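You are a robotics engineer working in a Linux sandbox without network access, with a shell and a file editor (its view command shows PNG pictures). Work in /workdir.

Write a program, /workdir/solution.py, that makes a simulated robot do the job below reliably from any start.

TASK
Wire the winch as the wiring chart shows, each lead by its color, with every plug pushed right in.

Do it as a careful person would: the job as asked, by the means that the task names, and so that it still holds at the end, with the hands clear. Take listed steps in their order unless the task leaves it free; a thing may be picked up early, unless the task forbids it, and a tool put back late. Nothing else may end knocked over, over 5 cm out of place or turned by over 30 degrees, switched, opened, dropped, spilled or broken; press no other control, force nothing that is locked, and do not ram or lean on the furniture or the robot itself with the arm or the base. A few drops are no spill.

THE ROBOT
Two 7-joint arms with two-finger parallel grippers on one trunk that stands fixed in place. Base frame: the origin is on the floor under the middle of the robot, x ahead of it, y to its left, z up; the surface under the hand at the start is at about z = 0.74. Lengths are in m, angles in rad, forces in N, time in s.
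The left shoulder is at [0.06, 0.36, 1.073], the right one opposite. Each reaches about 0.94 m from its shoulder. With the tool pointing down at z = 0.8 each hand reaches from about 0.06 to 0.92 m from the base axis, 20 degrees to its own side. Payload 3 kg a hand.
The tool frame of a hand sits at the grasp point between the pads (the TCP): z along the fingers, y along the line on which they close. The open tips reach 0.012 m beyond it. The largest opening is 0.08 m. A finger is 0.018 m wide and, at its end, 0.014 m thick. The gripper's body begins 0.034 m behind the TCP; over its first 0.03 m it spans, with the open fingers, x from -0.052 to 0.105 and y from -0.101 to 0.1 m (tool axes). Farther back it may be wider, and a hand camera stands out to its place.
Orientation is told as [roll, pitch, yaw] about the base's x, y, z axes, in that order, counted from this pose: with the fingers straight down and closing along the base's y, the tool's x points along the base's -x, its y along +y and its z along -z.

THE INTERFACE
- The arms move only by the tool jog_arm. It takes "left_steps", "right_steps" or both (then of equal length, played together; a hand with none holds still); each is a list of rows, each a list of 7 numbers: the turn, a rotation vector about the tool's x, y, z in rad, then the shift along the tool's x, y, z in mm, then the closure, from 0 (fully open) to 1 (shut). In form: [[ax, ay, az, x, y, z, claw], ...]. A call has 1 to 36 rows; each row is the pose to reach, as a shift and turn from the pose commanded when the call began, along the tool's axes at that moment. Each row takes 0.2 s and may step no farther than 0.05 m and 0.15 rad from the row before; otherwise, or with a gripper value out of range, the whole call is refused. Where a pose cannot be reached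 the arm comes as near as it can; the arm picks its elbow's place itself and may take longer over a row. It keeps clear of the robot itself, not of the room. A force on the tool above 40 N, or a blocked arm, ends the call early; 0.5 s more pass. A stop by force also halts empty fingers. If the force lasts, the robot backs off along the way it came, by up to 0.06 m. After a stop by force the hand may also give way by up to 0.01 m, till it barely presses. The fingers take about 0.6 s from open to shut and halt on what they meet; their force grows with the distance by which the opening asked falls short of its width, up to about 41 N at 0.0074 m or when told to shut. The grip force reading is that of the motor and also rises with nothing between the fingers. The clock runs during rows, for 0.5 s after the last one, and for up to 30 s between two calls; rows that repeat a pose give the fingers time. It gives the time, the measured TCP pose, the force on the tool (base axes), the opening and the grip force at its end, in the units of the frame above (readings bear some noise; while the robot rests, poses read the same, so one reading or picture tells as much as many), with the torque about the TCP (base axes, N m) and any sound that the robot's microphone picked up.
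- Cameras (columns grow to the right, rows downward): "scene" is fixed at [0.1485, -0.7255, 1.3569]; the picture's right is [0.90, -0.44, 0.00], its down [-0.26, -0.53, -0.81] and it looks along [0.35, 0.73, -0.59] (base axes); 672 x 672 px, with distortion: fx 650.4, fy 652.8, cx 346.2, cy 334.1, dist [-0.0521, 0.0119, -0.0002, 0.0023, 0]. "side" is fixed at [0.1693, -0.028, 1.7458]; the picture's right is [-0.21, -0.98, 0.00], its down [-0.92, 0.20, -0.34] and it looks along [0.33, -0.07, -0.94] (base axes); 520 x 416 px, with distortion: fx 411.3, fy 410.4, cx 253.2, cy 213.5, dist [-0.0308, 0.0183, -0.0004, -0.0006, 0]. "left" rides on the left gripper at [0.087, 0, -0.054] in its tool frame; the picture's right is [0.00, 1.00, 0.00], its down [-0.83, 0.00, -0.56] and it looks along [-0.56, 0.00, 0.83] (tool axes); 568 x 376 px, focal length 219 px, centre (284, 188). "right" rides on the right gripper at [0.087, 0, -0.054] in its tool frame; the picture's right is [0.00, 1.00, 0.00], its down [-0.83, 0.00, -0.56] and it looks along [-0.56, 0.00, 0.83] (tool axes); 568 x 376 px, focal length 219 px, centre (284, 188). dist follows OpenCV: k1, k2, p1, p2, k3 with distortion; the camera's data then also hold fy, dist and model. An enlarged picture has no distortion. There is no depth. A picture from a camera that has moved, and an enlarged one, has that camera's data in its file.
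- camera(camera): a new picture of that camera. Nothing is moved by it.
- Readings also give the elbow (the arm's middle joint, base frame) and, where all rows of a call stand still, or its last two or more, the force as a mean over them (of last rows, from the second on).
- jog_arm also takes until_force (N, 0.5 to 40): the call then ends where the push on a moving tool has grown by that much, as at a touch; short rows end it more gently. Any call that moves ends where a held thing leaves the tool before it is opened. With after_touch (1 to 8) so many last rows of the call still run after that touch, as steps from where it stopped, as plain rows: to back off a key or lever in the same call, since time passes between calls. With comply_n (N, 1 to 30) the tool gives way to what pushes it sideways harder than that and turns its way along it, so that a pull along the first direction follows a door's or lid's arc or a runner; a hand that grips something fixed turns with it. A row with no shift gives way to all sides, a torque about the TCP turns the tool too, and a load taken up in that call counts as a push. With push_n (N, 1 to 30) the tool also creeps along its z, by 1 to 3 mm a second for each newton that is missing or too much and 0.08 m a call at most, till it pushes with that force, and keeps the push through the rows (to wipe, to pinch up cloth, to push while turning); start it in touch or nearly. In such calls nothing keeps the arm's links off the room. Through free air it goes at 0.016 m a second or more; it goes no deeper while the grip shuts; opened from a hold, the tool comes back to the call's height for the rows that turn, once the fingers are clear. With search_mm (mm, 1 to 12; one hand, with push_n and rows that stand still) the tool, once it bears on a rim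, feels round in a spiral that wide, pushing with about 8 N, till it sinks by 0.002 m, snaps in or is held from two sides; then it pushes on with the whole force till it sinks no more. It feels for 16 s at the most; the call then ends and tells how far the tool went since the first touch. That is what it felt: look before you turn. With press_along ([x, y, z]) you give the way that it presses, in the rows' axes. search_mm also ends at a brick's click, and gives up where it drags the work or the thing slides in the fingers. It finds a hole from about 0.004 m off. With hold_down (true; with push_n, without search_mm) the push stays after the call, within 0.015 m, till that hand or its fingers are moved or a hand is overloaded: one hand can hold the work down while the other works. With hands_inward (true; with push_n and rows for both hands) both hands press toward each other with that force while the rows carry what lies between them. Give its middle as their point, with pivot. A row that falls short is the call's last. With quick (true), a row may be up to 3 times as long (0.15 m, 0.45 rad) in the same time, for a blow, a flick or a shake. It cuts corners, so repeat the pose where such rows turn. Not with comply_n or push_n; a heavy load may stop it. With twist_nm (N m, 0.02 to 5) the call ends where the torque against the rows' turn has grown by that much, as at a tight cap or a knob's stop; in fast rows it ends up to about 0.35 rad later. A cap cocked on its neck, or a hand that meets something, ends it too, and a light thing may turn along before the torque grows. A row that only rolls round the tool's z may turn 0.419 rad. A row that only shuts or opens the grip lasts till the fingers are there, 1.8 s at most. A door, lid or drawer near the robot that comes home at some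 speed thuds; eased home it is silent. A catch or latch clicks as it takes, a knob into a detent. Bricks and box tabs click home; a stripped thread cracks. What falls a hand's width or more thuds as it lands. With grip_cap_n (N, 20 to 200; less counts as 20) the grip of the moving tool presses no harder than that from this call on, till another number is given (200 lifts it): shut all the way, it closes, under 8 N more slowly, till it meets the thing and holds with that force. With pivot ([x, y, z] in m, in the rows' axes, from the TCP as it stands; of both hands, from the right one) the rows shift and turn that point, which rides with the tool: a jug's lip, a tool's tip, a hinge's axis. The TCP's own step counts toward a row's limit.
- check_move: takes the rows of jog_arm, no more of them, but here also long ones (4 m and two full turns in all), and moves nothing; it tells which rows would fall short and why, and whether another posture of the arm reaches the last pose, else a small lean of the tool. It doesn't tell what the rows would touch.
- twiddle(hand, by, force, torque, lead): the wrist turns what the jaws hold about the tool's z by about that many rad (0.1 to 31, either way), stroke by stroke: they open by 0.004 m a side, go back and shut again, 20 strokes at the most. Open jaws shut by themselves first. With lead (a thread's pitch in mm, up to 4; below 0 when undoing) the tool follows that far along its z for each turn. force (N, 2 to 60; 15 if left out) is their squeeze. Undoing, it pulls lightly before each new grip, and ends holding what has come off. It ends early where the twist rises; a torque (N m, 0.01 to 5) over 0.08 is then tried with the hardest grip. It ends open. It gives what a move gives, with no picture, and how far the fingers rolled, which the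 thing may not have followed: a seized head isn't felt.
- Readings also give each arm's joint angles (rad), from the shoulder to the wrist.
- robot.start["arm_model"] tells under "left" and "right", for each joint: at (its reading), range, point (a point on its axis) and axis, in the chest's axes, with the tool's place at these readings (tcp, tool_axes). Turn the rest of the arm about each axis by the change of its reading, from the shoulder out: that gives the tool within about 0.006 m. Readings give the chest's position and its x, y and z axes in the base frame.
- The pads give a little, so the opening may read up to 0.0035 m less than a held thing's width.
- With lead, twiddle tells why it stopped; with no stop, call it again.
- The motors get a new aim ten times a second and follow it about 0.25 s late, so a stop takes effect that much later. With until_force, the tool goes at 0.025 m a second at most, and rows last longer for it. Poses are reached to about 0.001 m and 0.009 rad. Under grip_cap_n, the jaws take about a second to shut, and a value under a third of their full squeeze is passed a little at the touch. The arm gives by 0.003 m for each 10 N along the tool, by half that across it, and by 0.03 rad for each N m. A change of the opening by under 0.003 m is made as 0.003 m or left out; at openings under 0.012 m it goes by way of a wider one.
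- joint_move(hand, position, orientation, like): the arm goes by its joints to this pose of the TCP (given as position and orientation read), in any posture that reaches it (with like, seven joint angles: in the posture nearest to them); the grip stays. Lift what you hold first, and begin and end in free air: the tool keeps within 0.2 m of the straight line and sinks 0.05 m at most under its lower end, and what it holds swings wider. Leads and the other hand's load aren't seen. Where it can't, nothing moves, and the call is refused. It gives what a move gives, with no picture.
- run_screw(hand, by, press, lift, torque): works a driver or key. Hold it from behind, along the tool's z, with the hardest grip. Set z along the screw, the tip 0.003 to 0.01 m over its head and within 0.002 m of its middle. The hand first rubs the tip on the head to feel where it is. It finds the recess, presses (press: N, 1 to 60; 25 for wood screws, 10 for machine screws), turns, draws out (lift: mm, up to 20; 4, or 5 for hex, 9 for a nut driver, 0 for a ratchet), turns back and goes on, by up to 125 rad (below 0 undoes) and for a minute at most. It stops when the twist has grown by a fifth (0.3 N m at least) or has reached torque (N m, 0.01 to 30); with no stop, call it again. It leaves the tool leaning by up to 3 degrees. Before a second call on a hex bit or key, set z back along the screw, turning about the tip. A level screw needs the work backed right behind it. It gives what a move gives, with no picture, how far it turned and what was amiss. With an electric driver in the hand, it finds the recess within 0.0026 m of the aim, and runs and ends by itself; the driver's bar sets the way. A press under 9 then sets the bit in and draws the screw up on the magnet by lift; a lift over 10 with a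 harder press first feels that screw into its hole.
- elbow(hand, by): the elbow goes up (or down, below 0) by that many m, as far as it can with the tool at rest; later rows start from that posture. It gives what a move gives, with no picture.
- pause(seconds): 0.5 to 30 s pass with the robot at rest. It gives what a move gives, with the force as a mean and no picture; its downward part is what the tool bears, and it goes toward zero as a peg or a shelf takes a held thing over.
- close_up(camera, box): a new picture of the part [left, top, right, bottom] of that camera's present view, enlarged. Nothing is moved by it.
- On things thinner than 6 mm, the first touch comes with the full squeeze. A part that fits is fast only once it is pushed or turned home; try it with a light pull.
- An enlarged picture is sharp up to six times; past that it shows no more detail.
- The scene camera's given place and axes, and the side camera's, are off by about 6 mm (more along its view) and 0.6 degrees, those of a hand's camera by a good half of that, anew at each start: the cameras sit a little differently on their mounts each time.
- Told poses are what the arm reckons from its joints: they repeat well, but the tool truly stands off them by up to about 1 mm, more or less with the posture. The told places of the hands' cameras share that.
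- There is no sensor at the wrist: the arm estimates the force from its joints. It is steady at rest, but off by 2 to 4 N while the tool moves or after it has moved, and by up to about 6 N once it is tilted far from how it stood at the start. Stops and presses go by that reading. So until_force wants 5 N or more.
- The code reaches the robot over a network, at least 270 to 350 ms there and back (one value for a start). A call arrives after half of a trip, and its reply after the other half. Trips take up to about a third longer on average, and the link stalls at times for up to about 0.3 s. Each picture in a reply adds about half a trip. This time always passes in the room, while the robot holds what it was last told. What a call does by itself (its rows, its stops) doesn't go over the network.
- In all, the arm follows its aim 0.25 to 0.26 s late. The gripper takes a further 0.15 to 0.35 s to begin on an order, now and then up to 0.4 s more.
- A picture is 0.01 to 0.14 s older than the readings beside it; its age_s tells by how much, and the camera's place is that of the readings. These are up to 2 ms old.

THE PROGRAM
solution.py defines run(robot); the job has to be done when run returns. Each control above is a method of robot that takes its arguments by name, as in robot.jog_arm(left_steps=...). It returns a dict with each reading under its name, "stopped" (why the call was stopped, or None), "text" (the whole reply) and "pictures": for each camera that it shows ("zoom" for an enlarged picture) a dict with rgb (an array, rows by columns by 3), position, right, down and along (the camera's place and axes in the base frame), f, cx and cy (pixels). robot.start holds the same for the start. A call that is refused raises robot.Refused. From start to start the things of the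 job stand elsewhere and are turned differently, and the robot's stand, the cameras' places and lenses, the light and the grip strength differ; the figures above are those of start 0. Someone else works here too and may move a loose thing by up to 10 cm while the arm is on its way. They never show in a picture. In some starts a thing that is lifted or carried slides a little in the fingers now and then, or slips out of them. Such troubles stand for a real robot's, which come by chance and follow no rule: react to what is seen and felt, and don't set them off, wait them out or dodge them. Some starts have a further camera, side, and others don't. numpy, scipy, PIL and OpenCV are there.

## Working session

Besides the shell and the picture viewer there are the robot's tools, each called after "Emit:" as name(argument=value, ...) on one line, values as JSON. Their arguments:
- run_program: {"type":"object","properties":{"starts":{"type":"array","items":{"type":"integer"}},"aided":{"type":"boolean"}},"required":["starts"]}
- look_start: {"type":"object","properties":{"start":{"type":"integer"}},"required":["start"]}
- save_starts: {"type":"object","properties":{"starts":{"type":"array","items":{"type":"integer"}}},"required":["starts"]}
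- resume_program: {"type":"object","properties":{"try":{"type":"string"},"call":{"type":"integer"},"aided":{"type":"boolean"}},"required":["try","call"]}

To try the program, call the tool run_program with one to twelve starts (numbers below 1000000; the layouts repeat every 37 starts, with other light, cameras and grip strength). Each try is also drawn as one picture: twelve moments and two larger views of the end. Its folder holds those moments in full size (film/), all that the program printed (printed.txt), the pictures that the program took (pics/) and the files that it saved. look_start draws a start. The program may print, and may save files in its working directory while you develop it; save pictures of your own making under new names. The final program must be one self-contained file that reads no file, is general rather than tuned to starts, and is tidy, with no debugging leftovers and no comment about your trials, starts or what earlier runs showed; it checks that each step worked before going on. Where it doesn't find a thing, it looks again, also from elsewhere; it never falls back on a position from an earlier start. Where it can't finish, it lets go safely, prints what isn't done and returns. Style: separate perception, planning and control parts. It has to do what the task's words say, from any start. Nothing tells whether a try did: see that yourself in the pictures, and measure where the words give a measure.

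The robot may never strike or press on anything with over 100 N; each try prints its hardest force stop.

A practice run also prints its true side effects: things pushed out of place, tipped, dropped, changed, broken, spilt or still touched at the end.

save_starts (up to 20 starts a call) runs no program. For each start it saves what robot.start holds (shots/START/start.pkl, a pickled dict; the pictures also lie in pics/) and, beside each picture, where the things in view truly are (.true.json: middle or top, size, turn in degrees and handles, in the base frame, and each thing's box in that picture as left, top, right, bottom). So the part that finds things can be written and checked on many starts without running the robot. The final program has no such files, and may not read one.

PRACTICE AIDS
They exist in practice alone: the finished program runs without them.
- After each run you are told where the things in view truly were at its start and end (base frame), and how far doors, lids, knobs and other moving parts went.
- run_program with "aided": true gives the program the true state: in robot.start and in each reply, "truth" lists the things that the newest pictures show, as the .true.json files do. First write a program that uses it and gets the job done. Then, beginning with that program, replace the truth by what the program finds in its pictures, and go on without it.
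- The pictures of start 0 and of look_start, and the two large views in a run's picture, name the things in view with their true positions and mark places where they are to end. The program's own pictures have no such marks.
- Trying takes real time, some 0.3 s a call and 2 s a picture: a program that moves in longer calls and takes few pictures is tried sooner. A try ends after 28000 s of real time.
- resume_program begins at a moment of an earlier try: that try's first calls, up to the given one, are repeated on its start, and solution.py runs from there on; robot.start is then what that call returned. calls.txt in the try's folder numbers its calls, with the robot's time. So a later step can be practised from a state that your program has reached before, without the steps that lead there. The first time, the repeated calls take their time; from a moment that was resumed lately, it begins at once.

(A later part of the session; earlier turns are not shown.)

```bash
cd /workdir/dev; ls; wc -l p*.py; cat mk.sh; python lg.py '016*' v | cut -c1-220 | head -120
```

```text
G.pkl
a_.py
base.py
cut.sh
dv.py
e1.py
e10.py
e11.py
e2.py
e3.py
e4.py
e5.py
e6.py
e7.py
e8.py
e9.py
ed.py
force.py
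geo.py
hd.py
hook.py
kin.py
lay.json
lg.py
lib.py
m1.py
mk.sh
mont.py
o1.txt
o2.txt
p0.py
p1.py
p2.py
p2_old.py
p2_old.txt
p3.py
p3_old.txt
p4.py
p4_old.txt
s1.py
s2.py
s3.py
s4.py
s5.py
stub.py
sv.py
t1.py
t2.py
t3.py
  102 p0.py
  165 p1.py
  213 p2.py
  174 p2_old.py
  322 p3.py
  482 p4.py
 1458 total
cd /workdir/dev; cat p0.py p1.py $( [ -f p2.py ] && echo p2.py ) p3.py p4.py > lib.py; cat lib.py "$@" > ../solution.py; python -m py_compile ../solution.py; python -m pyflakes lib.py 2>/dev/null
== 016_start76 real total 1461
 [15 REFUSED] 28l:yel7* 45l:blu3* 62l:gre2 79l:gre-73,sk14,b19 95l:bla-18 111l:bla-65 132r:red12 151l:red-65 168l:blu-24* 189r:blu5* 204l:yel-3 232r:yel-71 249r:blu41 266r:blu-71 [304 All plugs are home.]
== 016_start79 real total 1473
 29l:yel-6* 46l:blu-18* 63l:gre10 80l:gre-75,sk14,b19 96l:bla-44 113l:bla-71 134r:red17 152l:red-65 169l:blu-21* 190r:blu4* 205l:yel-6 231r:yel-82 248r:blu39 265r:blu-72 [303 All plugs are home.]
== 016_start80 real total 1427
 28l:yel-30* 45l:blu5* 62l:gre-5 80l:gre-72 100r:bla-28 118l:bla-65 136r:red-6,L0.8 [138 jog16 LIMIT] 155l:red-66 172l:blu-21* 193r:blu10* 209l:yel-7 235r:yel-69 251r:blu39 268r:blu-75 [307 All plugs are home.]
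== 016_start82 real total 1447
 [15 REFUSED] 31l:yel35* 47l:blu-56,sk14,b19* 63l:gre7 80l:gre-70,sk14,b19 96l:bla-9 112l:bla-62 133r:red-14 152l:red-73 169l:blu-49* 189r:blu5* 204l:yel15 230r:yel-62 246r:blu38 262r:blu-71 [300 All plugs are home.]
== 016_start83 real total 1414
 [15 REFUSED] 29l:yel-14,L0.65* 46l:blu-9* 63l:gre3,b21 80l:gre-70,sk14,b19 96l:bla16 113l:bla-70 131l:red-26 148l:red-78 165l:blu-22* 186r:blu4* 201l:yel-7 227r:yel-71 244r:blu38 261r:blu-70 [299 All plugs are home.]
== 016_start84 real total 1472
 28l:yel-14* 45l:blu5* 62l:gre0 79l:gre-73,sk14,b19 95l:bla20 111l:bla-43,L0.59 129l:red-94,sk14,b19 147l:red-108,sk29,b22 164l:blu-30* 184r:blu6* 199l:yel-11 226r:yel-87 243r:blu37 260r:blu-72 [298 All plugs are home.]
== 016_start85 real total 1355
 28l:yel18* 46l:gre-2 64l:gre-70 84r:bla-38 102l:bla-68 122r:red12 141l:red-73 158l:blu-49* 178r:blu3* 194l:yel47 219r:yel-76 236r:blu41 253r:blu-73 [291 All plugs are home.]
== 016_start86 real total 1569
 27l:yel-0* 44l:blu0* 61l:gre-14 79l:gre-75 99r:bla-14 [106 The black plug did not go in; taking it anew.] 117l:bla-0 133l:bla-51 153r:red39 172l:red-64 [177 SLIP] 183l:red-65 [185 jog16 LIMIT] 200l:blu-31* 220r:blu4* 23
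== 016_start87 real total 1397
 27l:yel-19* 44l:blu-17* 61l:gre8 79l:gre-70 99r:bla-15 117l:bla-62 138r:red-9 156l:red-68 173l:blu-24* 194r:blu-0* 210l:yel-5 236r:yel-51 252r:blu42 269r:blu-73 [308 All plugs are home.]
== 016_start88 real total 1411
 27l:yel6* 44l:blu32* 61l:gre16 79l:gre-77 99r:bla-27 115r:bla-67 133r:red28 150r:red-65 [169 REFUSED] 172r:blu-16,sk14,L0.8,b19* 194l:yel-8 219r:yel-73 236r:blu54 253r:blu-76 [290 All plugs are home.]
== 016_start89 real total 1534
 28l:yel6* 45l:blu-22* 62l:gre15 80l:gre-73 100r:bla-29 116r:bla-66 134r:red-10 153l:red-71 [157 SLIP] 165l:red-76 182l:blu-25* 202r:blu4* 217l:yel-9 [222 thud] [222 SLIP] 228l:yel-43,sk14,b19 253r:yel-73 [257 SLIP] 265r
== 016_start90 real total 1415
 27l:yel14* 44l:blu-4* 61l:gre2 79l:gre-75 99r:bla13 115r:bla-59 133r:red-32 150r:red-71 169l:blu-24* 189r:blu5* 205l:yel-7 230r:yel-69 247r:blu40 264r:blu-74 [301 All plugs are home.]
```

```bash
cd /workdir/dev; cat p0.py p1.py p2.py
```

```text
"""Wire the winch: read the chart, then plug each coloured lead into its two sockets.

Three parts: perception (pictures to sockets, wiring and plugs), planning (order of the work,
grasps, postures and clearance) and control (arm moves, each followed by a check).
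Lengths are in metres, angles in radians, forces in newtons.
"""
from contextlib import suppress
from dataclasses import dataclass, replace
from functools import partial
from itertools import product

import cv2
import numpy as np
from scipy.optimize import least_squares, minimize
from scipy.spatial.transform import Rotation

UP = np.array([0.0, 0.0, 1.0])
TABLE_Z = 0.74
COLOURS = ("red", "yellow", "green", "blue", "black")

# A socket: its height, and the radii of its dark hole and of the pale ring round it.
SOCKET_Z = TABLE_Z + 0.042
HOLE_RADIUS, RING_RADIUS = 0.0033, 0.0082

# A plug along its axis, from its middle: end of the boot, barrel from heel to collar, tip of the pin.
BOOT, HEEL, COLLAR, TIP = -0.036, -0.026, 0.006, 0.036
BARREL_RADIUS, PIN_RADIUS = 0.0075, 0.003
LYING_Z = TABLE_Z + BARREL_RADIUS


def unit(vector):
    return vector / np.linalg.norm(vector, axis=-1, keepdims=True)


def direction(heading, pitch=0.0):
    return np.array([np.cos(heading) * np.cos(pitch), np.sin(heading) * np.cos(pitch), np.sin(pitch)])


def wrap(angle):
    return (angle + np.pi) % (2 * np.pi) - np.pi


def around(point, *half_sizes):
    """The corners of a box round a point."""
    return point + np.stack(np.meshgrid(*[(-half, half) for half in half_sizes]), axis=-1).reshape(-1, 3)


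def box_points(*spans):
    ticks = [np.linspace(low, high, int((high - low) / 0.008) + 2) for low, high in spans]
    return np.stack(np.meshgrid(*ticks), axis=-1).reshape(-1, 3)


HAND_POINTS = np.vstack([box_points((-0.022, 0.022), (-0.101, 0.101), (-0.06, -0.035)),
                         box_points((-0.032, 0.032), (-0.101, 0.101), (-0.10, -0.06)),
                         box_points((-0.052, -0.029), (-0.03, 0.03), (-0.082, -0.046)),
                         box_points((0.077, 0.105), (-0.018, 0.018), (-0.08, -0.047))])


def finger_points(opening):
    """Points that fill each of the two fingers, in the tool's axes."""
    finger = np.vstack([box_points((-0.009, 0.009), (0, 0.014), (-0.008, 0.012)),
                        box_points((-0.01, 0.01), (0.004, 0.026), (-0.034, -0.02))]) + [0, opening / 2, 0]
    return finger, finger * [1, -1, 1]


@dataclass
class Plug:
    colour: str
    centre: np.ndarray
    heading: float
    pitch: float = 0.0
    score: float = 0.0

    @property
    def axis(self):
        return direction(self.heading, self.pitch)

    def at(self, distance):
        return self.centre + np.multiply.outer(distance, self.axis)


class Row:
    """The sockets from left to right, and their frame: depth into the devices, along to the left, height."""

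    def __init__(self, sockets, heading):
        self.heading = heading
        self.inward = direction(heading)
        self.left = np.cross(UP, self.inward)
        self.sockets = sockets[np.argsort(-sockets @ self.left)]
        self.origin = sockets.mean(axis=0) * [1, 1, 0]
        self.places = self.along(self.sockets)

    def depth(self, points):
        return (points - self.origin) @ self.inward

    def along(self, points):
        return (points - self.origin) @ self.left

    def point(self, depth, along, height):
        return self.origin + depth * self.inward + along * self.left + height * UP


# ---------------------------------------------------------------------------------------------
# Perception
# ---------------------------------------------------------------------------------------------

HUES = {"red": 1, "yellow": 47, "green": 130, "blue": 222}


class View:
    """A picture from a hand's camera, with the pose of the camera and of the hand."""

    def __init__(self, picture, hand, tool, opening):
        self.hand, self.tool, self.opening = hand, tool, opening
        self.rgb = np.asarray(picture["rgb"], np.float32)
        self.focal, self.middle = picture["f"], np.array([picture["cx"], picture["cy"]])
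        self.told_position = np.array(picture["position"])
        self.told_axes = np.array([picture["right"], picture["down"], picture["along"]]).T
        self.remount(np.zeros(6))

    def remount(self, error):
        """Corrects the camera's pose by a shift and a turn along its own axes."""
        self.position = self.told_position + self.told_axes @ error[:3]
        self.axes = self.told_axes @ Rotation.from_rotvec(error[3:]).as_matrix()

    def project(self, points):
        seen = (points - self.position) @ self.axes
        return self.middle + self.focal * seen[..., :2] / np.maximum(seen[..., 2:], 1e-3)

    def at_height(self, pixel, height):
        ray = self.axes @ np.append((pixel - self.middle) / self.focal, 1.0)
        return self.position + ray * (height - self.position[2]) / ray[2]

    def sample(self, image, points):
        """The image's values where the points (rows x columns x 3) show; NaN outside of it."""
        pixels = (self.project(points) - 0.5).astype(np.float32)
        return cv2.remap(image, pixels, None, cv2.INTER_LINEAR,
                         borderMode=cv2.BORDER_CONSTANT, borderValue=(np.nan,) * 4)


def lattice(middle, row_step, column_step, rows, columns):
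    return (middle + np.arange(-rows, rows + 1)[:, None, None] * row_step
            + np.arange(-columns, columns + 1)[None, :, None] * column_step)


def peaks(score, least, apart):
    return np.argwhere((score >= least) & (score == cv2.dilate(score, np.ones((apart, apart)))))


def spot_score(grey, radius):
    """Correlation with a dark spot of this radius (pixels) on a pale ground, as a socket shows it."""
    outer = radius * RING_RADIUS / HOLE_RADIUS
    span = np.arange(-np.ceil(outer), np.ceil(outer) + 1)
    distance = np.hypot(*np.meshgrid(span, span))
    weight = (distance <= outer) / np.sum(distance <= outer)
    shape = np.clip((distance / radius - 1) / 0.6, -0.5, 0.5)
    shape -= np.sum(shape * weight)
    shape /= np.sqrt(np.sum(shape ** 2 * weight))
    unseen = cv2.filter2D(np.isnan(grey).astype(np.float32), -1, weight) > 1e-4
    grey = np.nan_to_num(grey)
    variance = cv2.filter2D(grey ** 2, -1, weight) - cv2.filter2D(grey, -1, weight) ** 2
    score = cv2.filter2D(grey, -1, shape * weight) / np.sqrt(np.abs(variance) + 64)
    return np.where(unseen, np.float32(0), score)


def socket_candidates(view):
    """Places where the view shows a socket's ring, taken to be at the sockets' height."""
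    grey, step = view.rgb.mean(axis=2), 0.001
    for ahead in np.arange(0.45, 1.0, 0.03):
        face = lattice(np.array([ahead, view.position[1], SOCKET_Z]), step * UP, np.array([0, step, 0]), 35, 500)
        for cell in peaks(spot_score(view.sample(grey, face), HOLE_RADIUS / step), 0.8, 9):
            place = view.at_height(view.project(face[tuple(cell)]), SOCKET_Z)
            if abs(place[0] - ahead) < 0.02:
                yield place


def find_row(views):
    """The straight row of sockets, roughly, or None unless the views show all of them."""
    found = np.array([place for view in views for place in socket_candidates(view)])
    best = []
    for first in found:
        for second in found[found[:, 1] > first[1] + 0.15]:
            inward = np.cross(unit(second - first), UP)
            members = []
            for place in found[np.abs((found - first) @ inward) < 0.015]:
                if all(np.linalg.norm(place - other) > 0.028 for other in members):
                    members.append(place)
            best = max(best, members, key=len)
    if len(best) != 2 * len(COLOURS):
        return None
    best = np.array(best)
    return Row(best, -np.arctan(np.polyfit(best[:, 1], best[:, 0], 1)[0]))


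def socket_pixel(view, row, socket, reach):
    """Where the view shows the hole of a socket that is expected within reach of a place, or None."""
    step = 0.0004
    cells = int((reach + RING_RADIUS) / step) + 3
    face = lattice(socket, step * UP, step * row.left, cells, cells)
    score = spot_score(view.sample(view.rgb.mean(axis=2), face), HOLE_RADIUS / step)
    spots = [(i, j) for i, j in peaks(score, 0.8, 9) if np.linalg.norm(face[i, j] - socket) < reach]
    if not spots:
        return None
    i, j = max(spots, key=lambda cell: score[cell])
    up, left = ((a - c) / (2 * (a - 2 * b + c) - 1e-9) for a, b, c in (score[i - 1:i + 2, j], score[i, j - 1:j + 2]))
    return view.project(face[i, j] + step * (up * UP + left * row.left))


def adjust_row(views, row):
    """Fits the sockets' places and the mounting errors of both cameras to all views at once."""
    mounts = np.zeros(12)
    spread = np.tile([0.003] * 3 + [0.006] * 3, 2)
    for reach in (0.018, 0.005):
        sightings = [(view, index, pixel) for view in views for index, socket in enumerate(row.sockets)
                     if (pixel := socket_pixel(view, row, socket, reach)) is not None]

        def misfit(values):
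            heading, sockets = values[12], values[13:].reshape(-1, 3)
            for view in views:
                view.remount(values[:6] if view.hand == "left" else values[6:12])
            misses = [(view.project(sockets[index]) - pixel) / view.focal
                      * np.linalg.norm(sockets[index] - view.position) for view, index, pixel in sightings]
            off_line = (sockets - sockets.mean(axis=0)) @ np.array([direction(heading), UP]).T
            return np.r_[np.ravel(misses) / 0.0005, off_line.ravel() / 0.0003, values[:12] / spread,
                         (sockets - row.sockets).ravel() / 0.02]

        values = least_squares(misfit, np.r_[mounts, row.heading, row.sockets.ravel()],
                               loss="soft_l1", x_scale=0.001).x
        misfit(values)
        mounts, row = values[:12], Row(values[13:].reshape(-1, 3), values[12])
    return row, {"left": mounts[:6], "right": mounts[6:]}


def colour_name(rgb):
    """The name of a colour that is given as a share of white."""
    hue, saturation, value = cv2.cvtColor(np.float32(rgb).reshape(1, 1, 3), cv2.COLOR_RGB2HSV)[0, 0]
    if saturation * value < 0.15:
        return "black"
    return min(HUES, key=lambda name: abs(wrap(np.radians(hue - HUES[name]))))


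def read_chart(view, row):
    """The colour that the chart gives each socket, or None. Its terminal dots are spaced like the sockets."""
    shares = (row.places - row.places[0]) / (row.places[-1] - row.places[0])
    lines = []
    for radius in (3, 4, 5.5, 7.5):
        score = spot_score(view.rgb.min(axis=2), radius)
        near = cv2.dilate(score, np.ones((3, 3)))
        dots = peaks(score, 0.65, 7)
        for first in dots:
            drop, width = (dots - first).T
            for last in dots[(width > 25 * radius) & (np.abs(drop) < 0.1 * width)]:
                line = np.rint(first + shares[:, None] * (last - first)).astype(int)
                lines.append((near[tuple(line.T)].min(), int(2 * radius), line))
    for score, margin, line in sorted(lines, key=lambda entry: -entry[0]):
        if score < 0.55:
            break
        names = []
        for i, j in line:
            ink, paper = (cv2.getRectSubPix(view.rgb, (size, size), (float(j), float(i))).reshape(-1, 3)
                          for size in (3, 2 * margin + 1))
            names.append(colour_name(np.median(ink, axis=0) / np.percentile(paper, 70, axis=0)))
        if all(names.count(colour) == 2 for colour in COLOURS):
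            return names
    return None


def ramp(values, zero, one):
    return np.clip((values - zero) / (one - zero), 0, 1)


def balanced(view):
    """The picture as a share of the table's colour, which is the commonest pale colour in it."""
    pixels = view.rgb[::4, ::4].reshape(-1, 3)
    low, high = pixels.min(axis=1), pixels.max(axis=1)
    pale = pixels[(low >= min(0.6, np.median(low / (high + 1))) * high) & (high >= np.median(high))]
    return (view.rgb + 2) / np.median(pale, axis=0)


def colour_map(rgb, colour):
    """How well each pixel of a balanced picture matches a lead's colour, from 0 to 1."""
    hue, saturation, value = cv2.split(cv2.cvtColor(rgb, cv2.COLOR_RGB2HSV))
    if colour == "black":
        return ramp(value, 0.62, 0.42) * ramp(saturation, 0.35, 0.2)
    return ramp(saturation, 0.18, 0.4) * ramp(np.abs((hue - HUES[colour] + 180) % 360 - 180), 25, 12)


def flank(places, radii):
    """Points on a plug: place along the axis, offset across it, bulge toward the camera, and the edge's normal."""
    return [(place, radius, 0, 0, 1) for place, radius in np.broadcast(places, radii)]


def rim(place, radius, degrees, outward=1):
    """Points as those of a flank, on a circle round the axis at these angles from the camera's side of it."""
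    return [(place, radius * np.sin(angle), radius * np.cos(angle), outward, 0) for angle in np.radians(degrees)]


def both_sides(points):
    return np.vstack([points, np.multiply(points, [1, -1, 1, 1, -1])])


FLAT = TIP - 0.0006     # the flat end of the pin, inside of its chamfer
BOOT_FLANK = flank(np.linspace(BOOT + 0.001, HEEL - 0.003, 4), np.linspace(0.0035, 0.0043, 4))
OUTLINE = both_sides(flank(np.linspace(HEEL + 0.004, COLLAR - 0.002, 8), BARREL_RADIUS) + BOOT_FLANK
                     + flank((TIP - 0.012, TIP - 0.003), PIN_RADIUS) + rim(FLAT, 0.0017, (15, 45))
                     + rim(COLLAR, BARREL_RADIUS, (32, 42, 53)) + rim(COLLAR, 0.001, (90,))
                     + rim(HEEL, 0.0055, (170, 147, 115), -1) + [(HEEL + 0.0012, 0.0065, 0, -0.62, 0.78)])
EDGES = both_sides(flank(np.linspace(COLLAR + 0.012, TIP - 0.003, 6), PIN_RADIUS) + rim(COLLAR, PIN_RADIUS, (10, 25))
                   + rim(FLAT, 0.0017, (130, 150, 170)) + [(FLAT - 0.0008, 0.0023, 0, 0.7, 0.7)]
                   + rim(COLLAR, BARREL_RADIUS, (8, 20, 32, 44, 56, 68, 115, 130, 145))
                   + flank(np.linspace(0.001, COLLAR - 0.001, 4), BARREL_RADIUS)
                   + rim(HEEL, 0.0055, (15, 40, 60)) + BOOT_FLANK + rim(BOOT, 0.0033, (40, 60)))


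class Matcher:
    """Fits and judges plugs of one colour in one view."""

    def __init__(self, view, colour):
        rgb = balanced(view)
        self.view, self.share = view, colour_map(rgb, colour)
        self.ink, self.shades = 1 - rgb.min(axis=2), np.log(view.rgb + 15)
        self.evidence = self.ink + np.ptp(rgb, axis=2) / 2

    def contrast(self, image, model, step, centres, axes, silhouette=False):
        """The image's values inside less those outside of a model's points, for many poses at once."""
        place, offset, bulge, forward, sideways = model.T[..., None]
        rays, axes = (centres - self.view.position)[:, None], axes[:, None]
        side = unit(np.cross(rays, axes))
        near = np.cross(side, axes) * (np.sign(np.sum(rays * axes, axis=2, keepdims=True) + place) if silhouette else 1)
        points = centres[:, None] + place * axes + offset * side + bulge * near
        normals = step * (forward * axes + sideways * side)
        return np.nan_to_num(self.view.sample(image, points - normals) - self.view.sample(image, points + normals))

    def crispness(self, image, step, centres, axes):
        """From 0 to 1, how clearly the edges of plugs in these poses show."""
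        contrast = np.linalg.norm(self.contrast(image, EDGES, step, centres, axes), axis=-1)
        return np.mean(contrast / (contrast + 0.15), axis=1)

    def evolve(self, guess, shifts, turns, ratings, count, pivot=0.0):
        """The plug near the guess that is rated best; found by an evolution strategy, with a round for each rating.

        shifts (along, across, toward the camera) and turns (heading, pitch; about the pivot, a place on the axis)
        tell how far off the guess may be.
        """
        start = guess.at(pivot)
        frame = np.diag(shifts) @ [guess.axis, direction(guess.heading + np.pi / 2), unit(self.view.position - start)]
        random, mean, spread = np.random.default_rng(0), np.zeros(5), np.eye(5)
        for rating in ratings:
            trials = random.multivariate_normal(mean, spread, count)
            angles = [guess.heading, guess.pitch] + trials[:, 3:] * turns
            axes = direction(*angles.T).T
            centres = start + trials[:, :3] @ frame - pivot * axes
            sunk = LYING_Z - 0.002 - centres[:, 2] - np.minimum(HEEL * axes[:, 2], COLLAR * axes[:, 2])
            scores = rating(centres, axes) - 20 * np.maximum(0, sunk)
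            order = np.argsort(0.001 * np.sum(trials ** 2, axis=1) - scores)
            best = trials[order[:count // 8]]
            mean, spread = best.mean(axis=0), (best - mean).T @ (best - mean) / len(best)
        return Plug(guess.colour, centres[order[0]], *wrap(angles[order[0]]), scores[order[0]])

    def fit(self, guess, shifts, turns, rounds=10, up_to=np.inf):
        """The plug near the guess whose outline, behind up_to, stands out best from a pale ground."""
        def rating(centres, axes):
            return np.mean([self.contrast(self.evidence, OUTLINE[OUTLINE[:, 0] < up_to], step, centres, axes, True)
                            for step in (0.0003, 0.0009, 0.002)], axis=(0, 2))

        return self.evolve(guess, shifts, turns, [rating] * rounds, 16 * rounds)

    def sharpen(self, rough):
        """Finds a plug's distance and pitch as well, from its fine edges, by trying several of each."""
        scale, ratings = self.view.focal / np.linalg.norm(rough.centre - self.view.position), []
        for step in (0.0012, 0.0006, 0.0003):
            ratings += 4 * [partial(self.crispness, cv2.GaussianBlur(self.shades, None, scale * step / 2), step)]
        pixel, fits = self.view.project(rough.at(FLAT)), []
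        for rise, pitch in product((-0.004, 0.004), np.linspace(-0.25, 0.5, 6)):
            tip = self.view.at_height(pixel, rough.at(-0.012)[2] + rise + 0.047 * np.sin(pitch))
            guess = replace(rough, centre=tip - FLAT * direction(rough.heading, pitch), pitch=pitch)
            fits.append(self.evolve(guess, (0.0012, 0.0012, 0.004), (0.035, 0.06), ratings, 240, FLAT))
        return max(fits, key=lambda plug: plug.score)

    def slide(self, guess, places, *spreads, **options):
        """The best of the fits that begin at these places along the guess's axis."""
        return max((self.fit(replace(guess, centre=centre), *spreads, **options) for centre in guess.at(places)),
                   key=lambda plug: plug.score)

    def strips(self, image, plug, start, end, offsets=(0,)):
        """The image's means on lines along the plug, at these offsets from its axis."""
        side = unit(np.cross(plug.centre - self.view.position, plug.axis))
        lines = plug.at(np.linspace(start, end, 12)) + np.multiply.outer(offsets, side)[:, None]
        return np.nan_to_num(self.view.sample(image, lines)).mean(axis=1)

    def filling(self, plug):
        """How much of the barrel has the colour, over its whole width."""
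        return self.strips(self.share, plug, HEEL + 0.005, COLLAR - 0.002, (-0.005, 0, 0.005)).min()

    def pointing(self, plug):
        """By how much the boot is darker than the pin; below zero for a plug that is turned round."""
        return (self.strips(self.ink, plug, BOOT, HEEL - 0.002)
                - self.strips(self.ink, plug, COLLAR + 0.003, COLLAR + 0.016))[0]

    def likeness(self, plug):
        """From 0 to 1, how sure it is that a loose plug lies there."""
        beside = self.strips(self.share, plug, HEEL, COLLAR, (-0.0105, 0.0105)).mean()
        ahead = self.strips(self.share, plug, COLLAR + 0.004, TIP, (-0.005, 0, 0.005)).mean()
        crispness = self.crispness(self.shades, 0.0012, plug.centre[None], plug.axis[None])[0]
        return (ramp(self.filling(plug), 0.25, 0.8) * ramp(self.pointing(plug), 0.05, 0.45) * ramp(crispness, 0.4, 0.65)
                * ramp(beside, 0.7, 0.2) * ramp(ahead, 0.7, 0.2) * ramp(plug.score, 0.04, 0.14))


def barrel_stencil(angle, step):
    """A filter that answers 1 to a barrel lying at this angle to the rows of a top view."""
    cells = lattice(np.zeros(3), step * direction(-angle), step * direction(np.pi / 2 - angle), 18, 18)
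    beyond = np.abs(cells[..., :2]) - [(COLLAR - HEEL) / 2, BARREL_RADIUS]
    inside = beyond.max(axis=2) < -0.0015
    beside = (np.abs(beyond.max(axis=2) - 0.004) < 0.002) & (beyond[..., 1] > -0.003)
    return np.float32(inside / inside.sum() - 0.8 * beside / beside.sum())


@dataclass
class Sight:
    """What a view shows on the table: loose plugs, and points that are covered by leads."""
    plugs: list
    clutter: np.ndarray


def scan_table(view, row, seated):
    """Finds the loose plugs and the cables in a view from above of the table in front of the devices."""
    rgb, step, middle = balanced(view), 0.0015, (HEEL + COLLAR) / 2
    fingers = [view.tool.position + points @ view.tool.axes.T for points in finger_points(view.opening)]
    for points in fingers + [around(plug.at(middle), 0.02, 0.009, 0.009) for plug in seated]:
        cv2.fillConvexPoly(rgb, cv2.convexHull(np.int32(view.project(points))), (1, 1, 1))
    table = lattice(row.point(-0.17, row.along(view.position), LYING_Z), step * row.inward, step * row.left, 113, 240)
    top = np.nan_to_num(view.sample(rgb, table), nan=1.0)
    shares = {colour: colour_map(top, colour) for colour in COLOURS}
    angles = np.arange(18) * np.pi / 18
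    stencils = [barrel_stencil(angle, step) for angle in angles]
    found, plugs = [], []
    for colour, share in shares.items():
        matcher = Matcher(view, colour)
        answers = np.array([cv2.filter2D(share, -1, stencil, borderType=cv2.BORDER_CONSTANT) for stencil in stencils])
        best = cv2.GaussianBlur(answers.max(axis=0), (3, 3), 0)
        for i, j in sorted(peaks(best, 0.55, 13), key=lambda cell: -best[tuple(cell)])[:6]:
            for heading in row.heading + angles[answers[:, i, j].argmax()] + np.array([0, np.pi]):
                guess = Plug(colour, table[i, j] - middle * direction(heading), heading)
                plug = matcher.fit(guess, (0.002, 0.001, 0), (0.1, 0), rounds=5)
                found.append(replace(plug, score=matcher.likeness(plug)))
    for plug in sorted(found, key=lambda plug: -plug.score):
        if (plug.score > 0.22 and sum(other.colour == plug.colour for other in plugs + seated) < 2
                and all(np.linalg.norm(plug.at(middle) - other.at(middle)) > 0.012 for other in plugs)):
            plugs.append(plug)
    return Sight(plugs, table[::2, ::2][np.max(list(shares.values()), axis=0)[::2, ::2] > 0.7])


def measure_plug(view, expected):
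    """A loose plug's exact pose from a close view, or None if it is not near its expected place."""
    matcher = Matcher(view, expected.colour)
    turned = replace(expected, centre=expected.at(HEEL + COLLAR), heading=expected.heading + np.pi)
    guesses = [matcher.slide(guess, (-0.008, 0, 0.008), (0.003, 0.003, 0.005), (0.1, 0.05)) for guess in (expected, turned)]
    plug = max(map(matcher.sharpen, [expected] + guesses), key=lambda plug: plug.score)
    if plug.score < 0.53 or matcher.filling(plug) < 0.2:
        return None
    if plug.at(HEEL / 2)[2] < LYING_Z + 0.005 and abs(plug.pitch) < 0.08:
        return replace(plug, centre=view.at_height(view.project(plug.centre), LYING_Z), pitch=0.0)
    return plug


def measure_held(view, expected):
    """The pose of the plug in the fingers, or None if it is not seen near the expected one."""
    matcher = Matcher(view, expected.colour)
    plug = matcher.sharpen(matcher.slide(expected, (-0.008, 0, 0.008), (0.003, 0.0007, 0.003), (0.015, 0.12)))
    return plug if plug.score > 0.58 else None


def seating_gap(view, seated):
    """How far a socket's plug stands out from its seated place, or None if there is none of its colour."""
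    matcher = Matcher(view, seated.colour)
    plug = matcher.slide(seated, -0.006 * np.arange(5), (0.002, 0.0007, 0.0005), (0.02, 0.02),
                         rounds=8, up_to=COLLAR + 0.003)
    return (seated.centre - plug.centre) @ seated.axis if matcher.filling(plug) > 0.5 and plug.score > 0.16 else None
```

```bash
cd /workdir/dev; cat p3.py
```

```text
# ---------------------------------------------------------------------------------------------
# Planning
# ---------------------------------------------------------------------------------------------

FINGERS_DOWN = np.diag([-1.0, 1.0, -1.0])
FULL_OPENING = 0.08
LEAN = 0.5                  # lean of the fingers at which the camera clears the devices' tops
HOLD_BACK = 0.016           # the TCP lies this far behind a held plug's middle
PADS_AHEAD = 0.004          # and the pads meet the plug this far ahead of the TCP
FEEL = 0.002                # the fingers feel for the table this far under a grasp's height
HOVER = 0.09                # height over a plug from which it is measured
DEVICES_TOP = TABLE_Z + 0.115
LYING_DEPTH = -0.13         # where plugs are laid down, in front of the devices
DRAG_Z = TABLE_Z + 0.075    # carried at this height, a plug draws the rest of its lead over the table
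HANG_Z = TABLE_Z + 0.45     # carried at this height, the lead hangs clear of the others
TRAIL = 0.13                # how far a lead's free plug trails to the right of the other
SPLAY = 0.6                 # and how far its springy cable turns it outward

# Choices for a grasp, with their costs: (lean, camera ahead), and the TCP's place behind the plug's middle.
STANCES = {(LEAN, True): 0, (0.65, True): 1, (0.8, True): 2.5, (0.0, True): 1, (0.0, False): 1.5}
HOLDS = {HOLD_BACK: 0, 0.021: 0.7, 0.012: 0.7, 0.004: 1, 0.05: 4, 0.065: 5}
REGRASP_COST = 5


def attitude(heading, lean, camera_ahead=True):
    """Tool axes with the fingers leaning toward the heading, and the camera ahead of or behind them."""
    axes = Rotation.from_euler("xyz", [0, -lean, heading]).as_matrix() @ FINGERS_DOWN
    return axes * [-1, -1, 1] if camera_ahead else axes


@dataclass
class Pose:
    position: np.ndarray
    axes: np.ndarray

    def shifted(self, shift):
        return Pose(self.position + shift, self.axes)

    def at_height(self, height):
        return self.shifted((height - self.position[2]) * UP)

    def turn_to(self, goal):
        return Rotation.from_matrix(self.axes.T @ goal.axes).as_rotvec()

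    def path_to(self, goal, longest_step, longest_turn):
        """Evenly spaced poses on the straight way to the goal, the goal included."""
        shift, turn = goal.position - self.position, self.turn_to(goal)
        count = int(max(np.linalg.norm(shift) / longest_step, np.linalg.norm(turn) / longest_turn)) + 1
        return [Pose(self.position + share * shift, self.axes @ Rotation.from_rotvec(share * turn).as_matrix())
                for share in np.arange(1, count + 1) / count]


@dataclass
class Grip:
    """How a hand holds a level plug: the fingers' lean, and the TCP's place behind its middle and over its axis."""
    lean: float
    back: float
    above: float
    camera_ahead: bool = True

    @staticmethod
    def from_table(lean=LEAN, back=HOLD_BACK, camera_ahead=True):
        """The grip that results with the fingertips down on the table."""
        return Grip(lean, back, 0.012 * np.cos(lean) + 0.009 * np.sin(lean) - BARREL_RADIUS, camera_ahead)

    @property
    def on_cable(self):
        return -self.back < BOOT

    @property
    def suits_socket(self):
        """Whether the plug can be pushed home with fingers and camera clear of the devices."""
        camera_z = SOCKET_Z + self.above + 0.077 * np.sin(self.lean) + 0.047 * np.cos(self.lean)
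        return self.camera_ahead and camera_z > DEVICES_TOP + 0.004 and self.lean < 0.95 and 0.0095 < self.back < 0.027

    def pose(self, centre, heading):
        return Pose(centre - self.back * direction(heading) + self.above * UP,
                    attitude(heading, self.lean, self.camera_ahead))

    def corrected(self, tcp, plug):
        """The true grip, given where the TCP is and where the plug is seen."""
        offset, over = plug.centre - tcp, direction(plug.heading, plug.pitch + np.pi / 2)
        return replace(self, lean=self.lean - plug.pitch, back=offset @ plug.axis, above=-offset @ over)


class Kinematics:
    """One arm's geometry, to choose postures with the elbow swung out and the wrist far from straight."""

    def __init__(self, start, hand):
        model, chest = start["arm_model"][hand], np.array(start["chest position"])
        self.side = 1 if hand == "left" else -1
        self.readings, self.limits = np.array(model["at"]), np.array(model["range"])
        self.pivots, self.hinges = np.array(model["point"]) + chest, unit(np.array(model["axis"]))
        self.tool = Pose(np.array(model["tcp"]) + chest, np.array(model["tool_axes"]).T)
        self.known = {}

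    def forward(self, joints):
        """The tool's pose, and a point on and the direction of each joint's axis."""
        turns = Rotation.from_rotvec(self.hinges * (joints - self.readings)[:, None]).as_matrix()
        axes, shift, pivots, hinges = np.eye(3), np.zeros(3), [], []
        for pivot, hinge, turn in zip(self.pivots, self.hinges, turns):
            pivots.append(axes @ pivot + shift)
            hinges.append(axes @ hinge)
            shift, axes = shift + axes @ (pivot - turn @ pivot), axes @ turn
        return Pose(axes @ self.tool.position + shift, axes @ self.tool.axes), np.array(pivots), np.array(hinges)

    def solve(self, goal, swing, joints):
        """Joint angles for the goal with the elbow swung outward by this angle, or None."""
        for _ in range(40):
            tool, pivots, hinges = self.forward(joints)
            line = unit(pivots[4] - pivots[0])
            up = unit(UP - line[2] * line)
            out = self.side * np.cross(up, line)
            high, wide = (pivots[3] - pivots[0]) @ up, (pivots[3] - pivots[0]) @ out
            error = np.r_[goal.position - tool.position,
                          0.3 * Rotation.from_matrix(goal.axes @ tool.axes.T).as_rotvec(),
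                          0.1 * (swing - np.arctan2(wide, high))]
            if np.linalg.norm(error) < 3e-4:
                return joints
            swings = np.cross(hinges[:3], pivots[3] - pivots[:3]) @ (high * out - wide * up) / (high ** 2 + wide ** 2)
            jacobian = np.vstack([np.cross(hinges, tool.position - pivots).T, 0.3 * hinges.T,
                                  np.r_[0.1 * swings, np.zeros(4)]])
            step = jacobian.T @ np.linalg.solve(jacobian @ jacobian.T + 1e-4 * np.eye(7), error)
            joints = np.clip(joints + step * min(1, 0.4 / np.abs(step).max()), *self.limits.T)
        return None

    def posture(self, goal):
        """The most comfortable joint angles for about this goal, or None if it is out of reach."""
        key = tuple(np.rint(np.r_[goal.position / 0.01, goal.axes.ravel() / 0.05]))
            self.known[key] = self.search(goal)

    def search(self, goal):
        offset = goal.position - self.pivots[0]
        bearing = np.arctan2(-self.side * offset[1], offset[0])
        guess = min((np.array([bearing - 0.9, 0.9, 0.9, 2.0, -1.7, 0.6, roll]) for roll in np.linspace(-3.4, 1.8, 9)),
                    key=lambda joints: np.linalg.norm(self.forward(joints)[0].axes - goal.axes))
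        best, least = None, np.inf
        for swing in (1.0, 0.7, 1.3):
            joints = self.solve(goal, swing, guess)
            if joints is None:
                continue
            room = np.minimum(joints - self.limits[:, 0], self.limits[:, 1] - joints)
            strain = (10 * np.sum(np.maximum(0, 0.35 - room) ** 2) + 0.3 * (swing - 1.0) ** 2
                      + 4 * max(0, 0.6 - joints[5]) ** 2 + 4 * max(0, 0.7 - joints[1]) ** 2)
            if room.min() > 0.04 and joints[3] > 0.75 and strain < least:
                best, least = joints, strain
            if least < 0.03:
                break
        return best

    def reaches(self, *poses):
        return all(self.posture(pose) is not None for pose in poses)


def clearance(pose, opening, row, plugs):
    """The least gap between the hand, as it comes down and closes, and the devices, the chart or these plugs."""
    fingers = [finger for width in np.arange(opening, BARREL_RADIUS, -0.03) for finger in finger_points(width)]
    points = pose.position + np.vstack([HAND_POINTS, *fingers]) @ pose.axes.T
    depth = row.depth(points)
    gap = min(np.maximum(-depth, points[:, 2] - DEVICES_TOP).min(), 0.09 - depth.max())
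    for plug in plugs:
        nearest = plug.at(np.clip((points - plug.centre) @ plug.axis, BOOT, TIP))
        radius = np.where((nearest - plug.centre) @ plug.axis > COLLAR, PIN_RADIUS, BARREL_RADIUS)
        offsets = np.maximum(points - nearest, [-np.inf, -np.inf, 0])
        gap = min(gap, (np.linalg.norm(offsets, axis=1) - radius).min())
    return gap


@dataclass
class Grasp:
    pose: Pose
    heading: float
    opening: float
    grip: Grip
    cost: float


def grasps(plug):
    """All ways to take a plug, by its barrel or its cable. Fingers that meet it askew turn it and shove it on."""
    for (lean, camera_ahead), back, skew, slack in product(STANCES, HOLDS, np.linspace(-1, 1, 9), (0.008, 0.004)):
        grip, heading, spot = Grip.from_table(lean, back, camera_ahead), plug.heading + skew, plug.at(PADS_AHEAD - back)
        rise = spot[2] - LYING_Z
        pose = grip.pose(spot - min(0, rise) * UP + (back - PADS_AHEAD) * direction(heading), heading)
        grip = Grip(lean - plug.pitch, back + 0.013 * abs(skew), grip.above - np.clip(rise, 0, FEEL), camera_ahead)
        opening = min(FULL_OPENING, 2 * (BARREL_RADIUS / np.cos(skew) + 0.012 * abs(np.tan(skew)) + slack))
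        cost = (STANCES[lean, camera_ahead] + HOLDS[back] + 2 * abs(skew) + 5 * skew ** 2 + 200 * (0.008 - slack)
                + 18 * max(0, min(plug.pitch, LEAN - grip.lean)))
        yield Grasp(pose, heading, opening, grip, cost)


def hindrance(grasp, plug, row, sight, seated):
    """The cost of what lies in a grasp's way: endless for devices and plugs, finite for cables."""
    beside = [row.along(other.centre) - row.along(grasp.pose.position) for other in seated]
    if grasp.grip.on_cable and seated and min(beside) < 0.04 and max(beside) > -0.04:
        return np.inf   # the fingers could not tell this cable from one that is wired
    others = [other for other in sight.plugs if other is not plug]
    gap = clearance(grasp.pose, grasp.opening, row, others + seated)
    offsets = sight.clutter - grasp.pose.position
    swept = ((np.abs(offsets @ direction(grasp.heading) - PADS_AHEAD) < 0.012)
             & (np.abs(offsets @ grasp.pose.axes[:, 1]) < grasp.opening / 2 + 0.014))
    foreign = np.abs((sight.clutter - plug.centre) @ direction(plug.heading + np.pi / 2)) > BARREL_RADIUS + 0.004
    return 600 * max(0, 0.006 - gap) + 0.3 * np.sum(swept & foreign) if gap > 0.001 else np.inf


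def left_to_right(plugs, place=-0.1):
    """A lead's loose plugs in their order as seen from its bend, going by a place on the cables behind them."""
    left = np.cross(UP, sum(plug.axis for plug in plugs))
    return sorted(plugs, key=lambda plug: -plug.at(place) @ left)


def crossed(plugs):
    """Whether the cables of a lead's loose plugs cross behind them."""
    return left_to_right(plugs)[0] is not left_to_right(plugs, 0.0)[0]


def entry_pose(row, index, grip, gap):
    """The hand's pose with the held plug in line with a socket, and its tip this far in front of it."""
    return grip.pose(row.sockets[index] - (TIP + gap) * row.inward, row.heading)


def work_order(wiring):
    """The colours with their two sockets, in an order that keeps the table to the right of the work free.

    Leads go in from left to right, and the first plug of each leaves the second lying to its right.
    Where that is among finished leads, the first plug takes the lead's right-hand socket.
    """
    pairs = {colour: [index for index, name in enumerate(wiring) if name == colour] for colour in COLOURS}
    order, last_used = {}, -1
    for colour, (left, right) in sorted(pairs.items(), key=lambda item: item[1][1]):
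        order[colour] = (left, right) if left > last_used else (right, left)
        last_used = right
    return order


def parking_places(order, places, row):
    """New places, left of the devices, for the leads that lie where others are to be wired before them."""
    in_the_way, right_end = set(), np.inf
    for colour, sockets in order.items():
        if places.get(colour, -np.inf) > right_end - 0.03:
            in_the_way.add(colour)
        right_end = row.places[max(sockets)]
    spots = row.places[0] + np.linspace(0.24, 0.125, len(in_the_way))
    return dict(zip(sorted(in_the_way, key=lambda colour: -places[colour]), spots))


def waiting_place(row):
    """Where a lead that is fetched back waits its turn, right of the devices."""
    return row.places[-1] - 0.13


@dataclass
class Errand:
    """Where a plug is wanted: in a socket if there is one, and else on the table at a place along the row."""
    place: float
    socket: int = None
    hanging: bool = False     # the lead has to be lifted high, over others or to unwind
    tethered: bool = False    # the lead's other plug is in already
    overshoot: float = 0.0    # going this far beyond the place draws the free plug up close


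@dataclass
class Transfer:
    """One hand's move with a plug. It ends in front of a socket, or over the spot where the plug is laid down."""
    hand: str
    plug: Plug
    grasp: Grasp
    way: list
    spot: Pose
    to_socket: bool
    cost: float


def route(hand, kinematics, row, plug, grasp, errand):
    """The transfer with this hand and grasp that does the errand, or gets as far as it can; or None."""
    def pose(along, height=DRAG_Z, splay=SPLAY * errand.tethered):
        return grasp.grip.pose(row.point(LYING_DEPTH, along, height), row.heading - splay)

    def way_to(end):
        if errand.hanging:
            return [pose(start, HANG_Z), pose(end, HANG_Z), pose(end)]
        return [pose(end + errand.overshoot)] * bool(errand.overshoot) + [pose(end)]

    start = row.along(plug.centre)
    if not kinematics.reaches(grasp.pose, grasp.pose.shifted(HOVER * UP)):
        return None
    for end in np.linspace(errand.place, start, 2 + int(abs(start - errand.place) / 0.025)):
        if kinematics.reaches(pose(end, LYING_Z), *way_to(end)[::-1]):
            break
    else:
        return None
    if abs(kinematics.posture(grasp.pose)[6] - kinematics.posture(pose(end))[6]) > 3.8:
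        return None     # the wrist would go the long way round and wind up the lead
    if errand.socket is not None and grasp.grip.suits_socket:
        before, home = (entry_pose(row, errand.socket, grasp.grip, gap) for gap in (0.035, -0.04))
        way = way_to(errand.place) * errand.hanging + [pose(row.places[errand.socket], splay=0), before]
        if kinematics.reaches(home, *way):
            return Transfer(hand, plug, grasp, way, pose(end), True, 0)
    return Transfer(hand, plug, grasp, way_to(end), pose(end), False,
                    REGRASP_COST * (errand.socket is not None) + 20 * abs(end - errand.place))


def plan_transfer(arms, row, plugs, sight, seated, errand, failures):
    """The cheapest transfer of one of these plugs, of which the first is preferred; None if there is none.

    After failures the costs are shaken up, so that another grasp gets its turn.
    """
    options = [(grasp.cost + 6 * ((rank + failures // 3) % len(plugs)) + 2 * failures * chance, plug, grasp)
               for rank, plug in enumerate(plugs)
               for grasp, chance in zip(grasps(plug), iter(np.random.default_rng(failures).random, None))]
    best, least = None, np.inf
    for cost, plug, grasp in sorted(options, key=lambda option: option[0]):
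        cost += hindrance(grasp, plug, row, sight, seated) if cost < least else np.inf
        for hand, kinematics in arms.items():
            crossing = max(0, -kinematics.side * (plug.centre[1] + row.point(0, errand.place, 0)[1]))
            transfer = cost + crossing < least and route(hand, kinematics, row, plug, grasp, errand)
            if transfer and cost + crossing + transfer.cost < least:
                best, least = transfer, cost + crossing + transfer.cost
    return best
```

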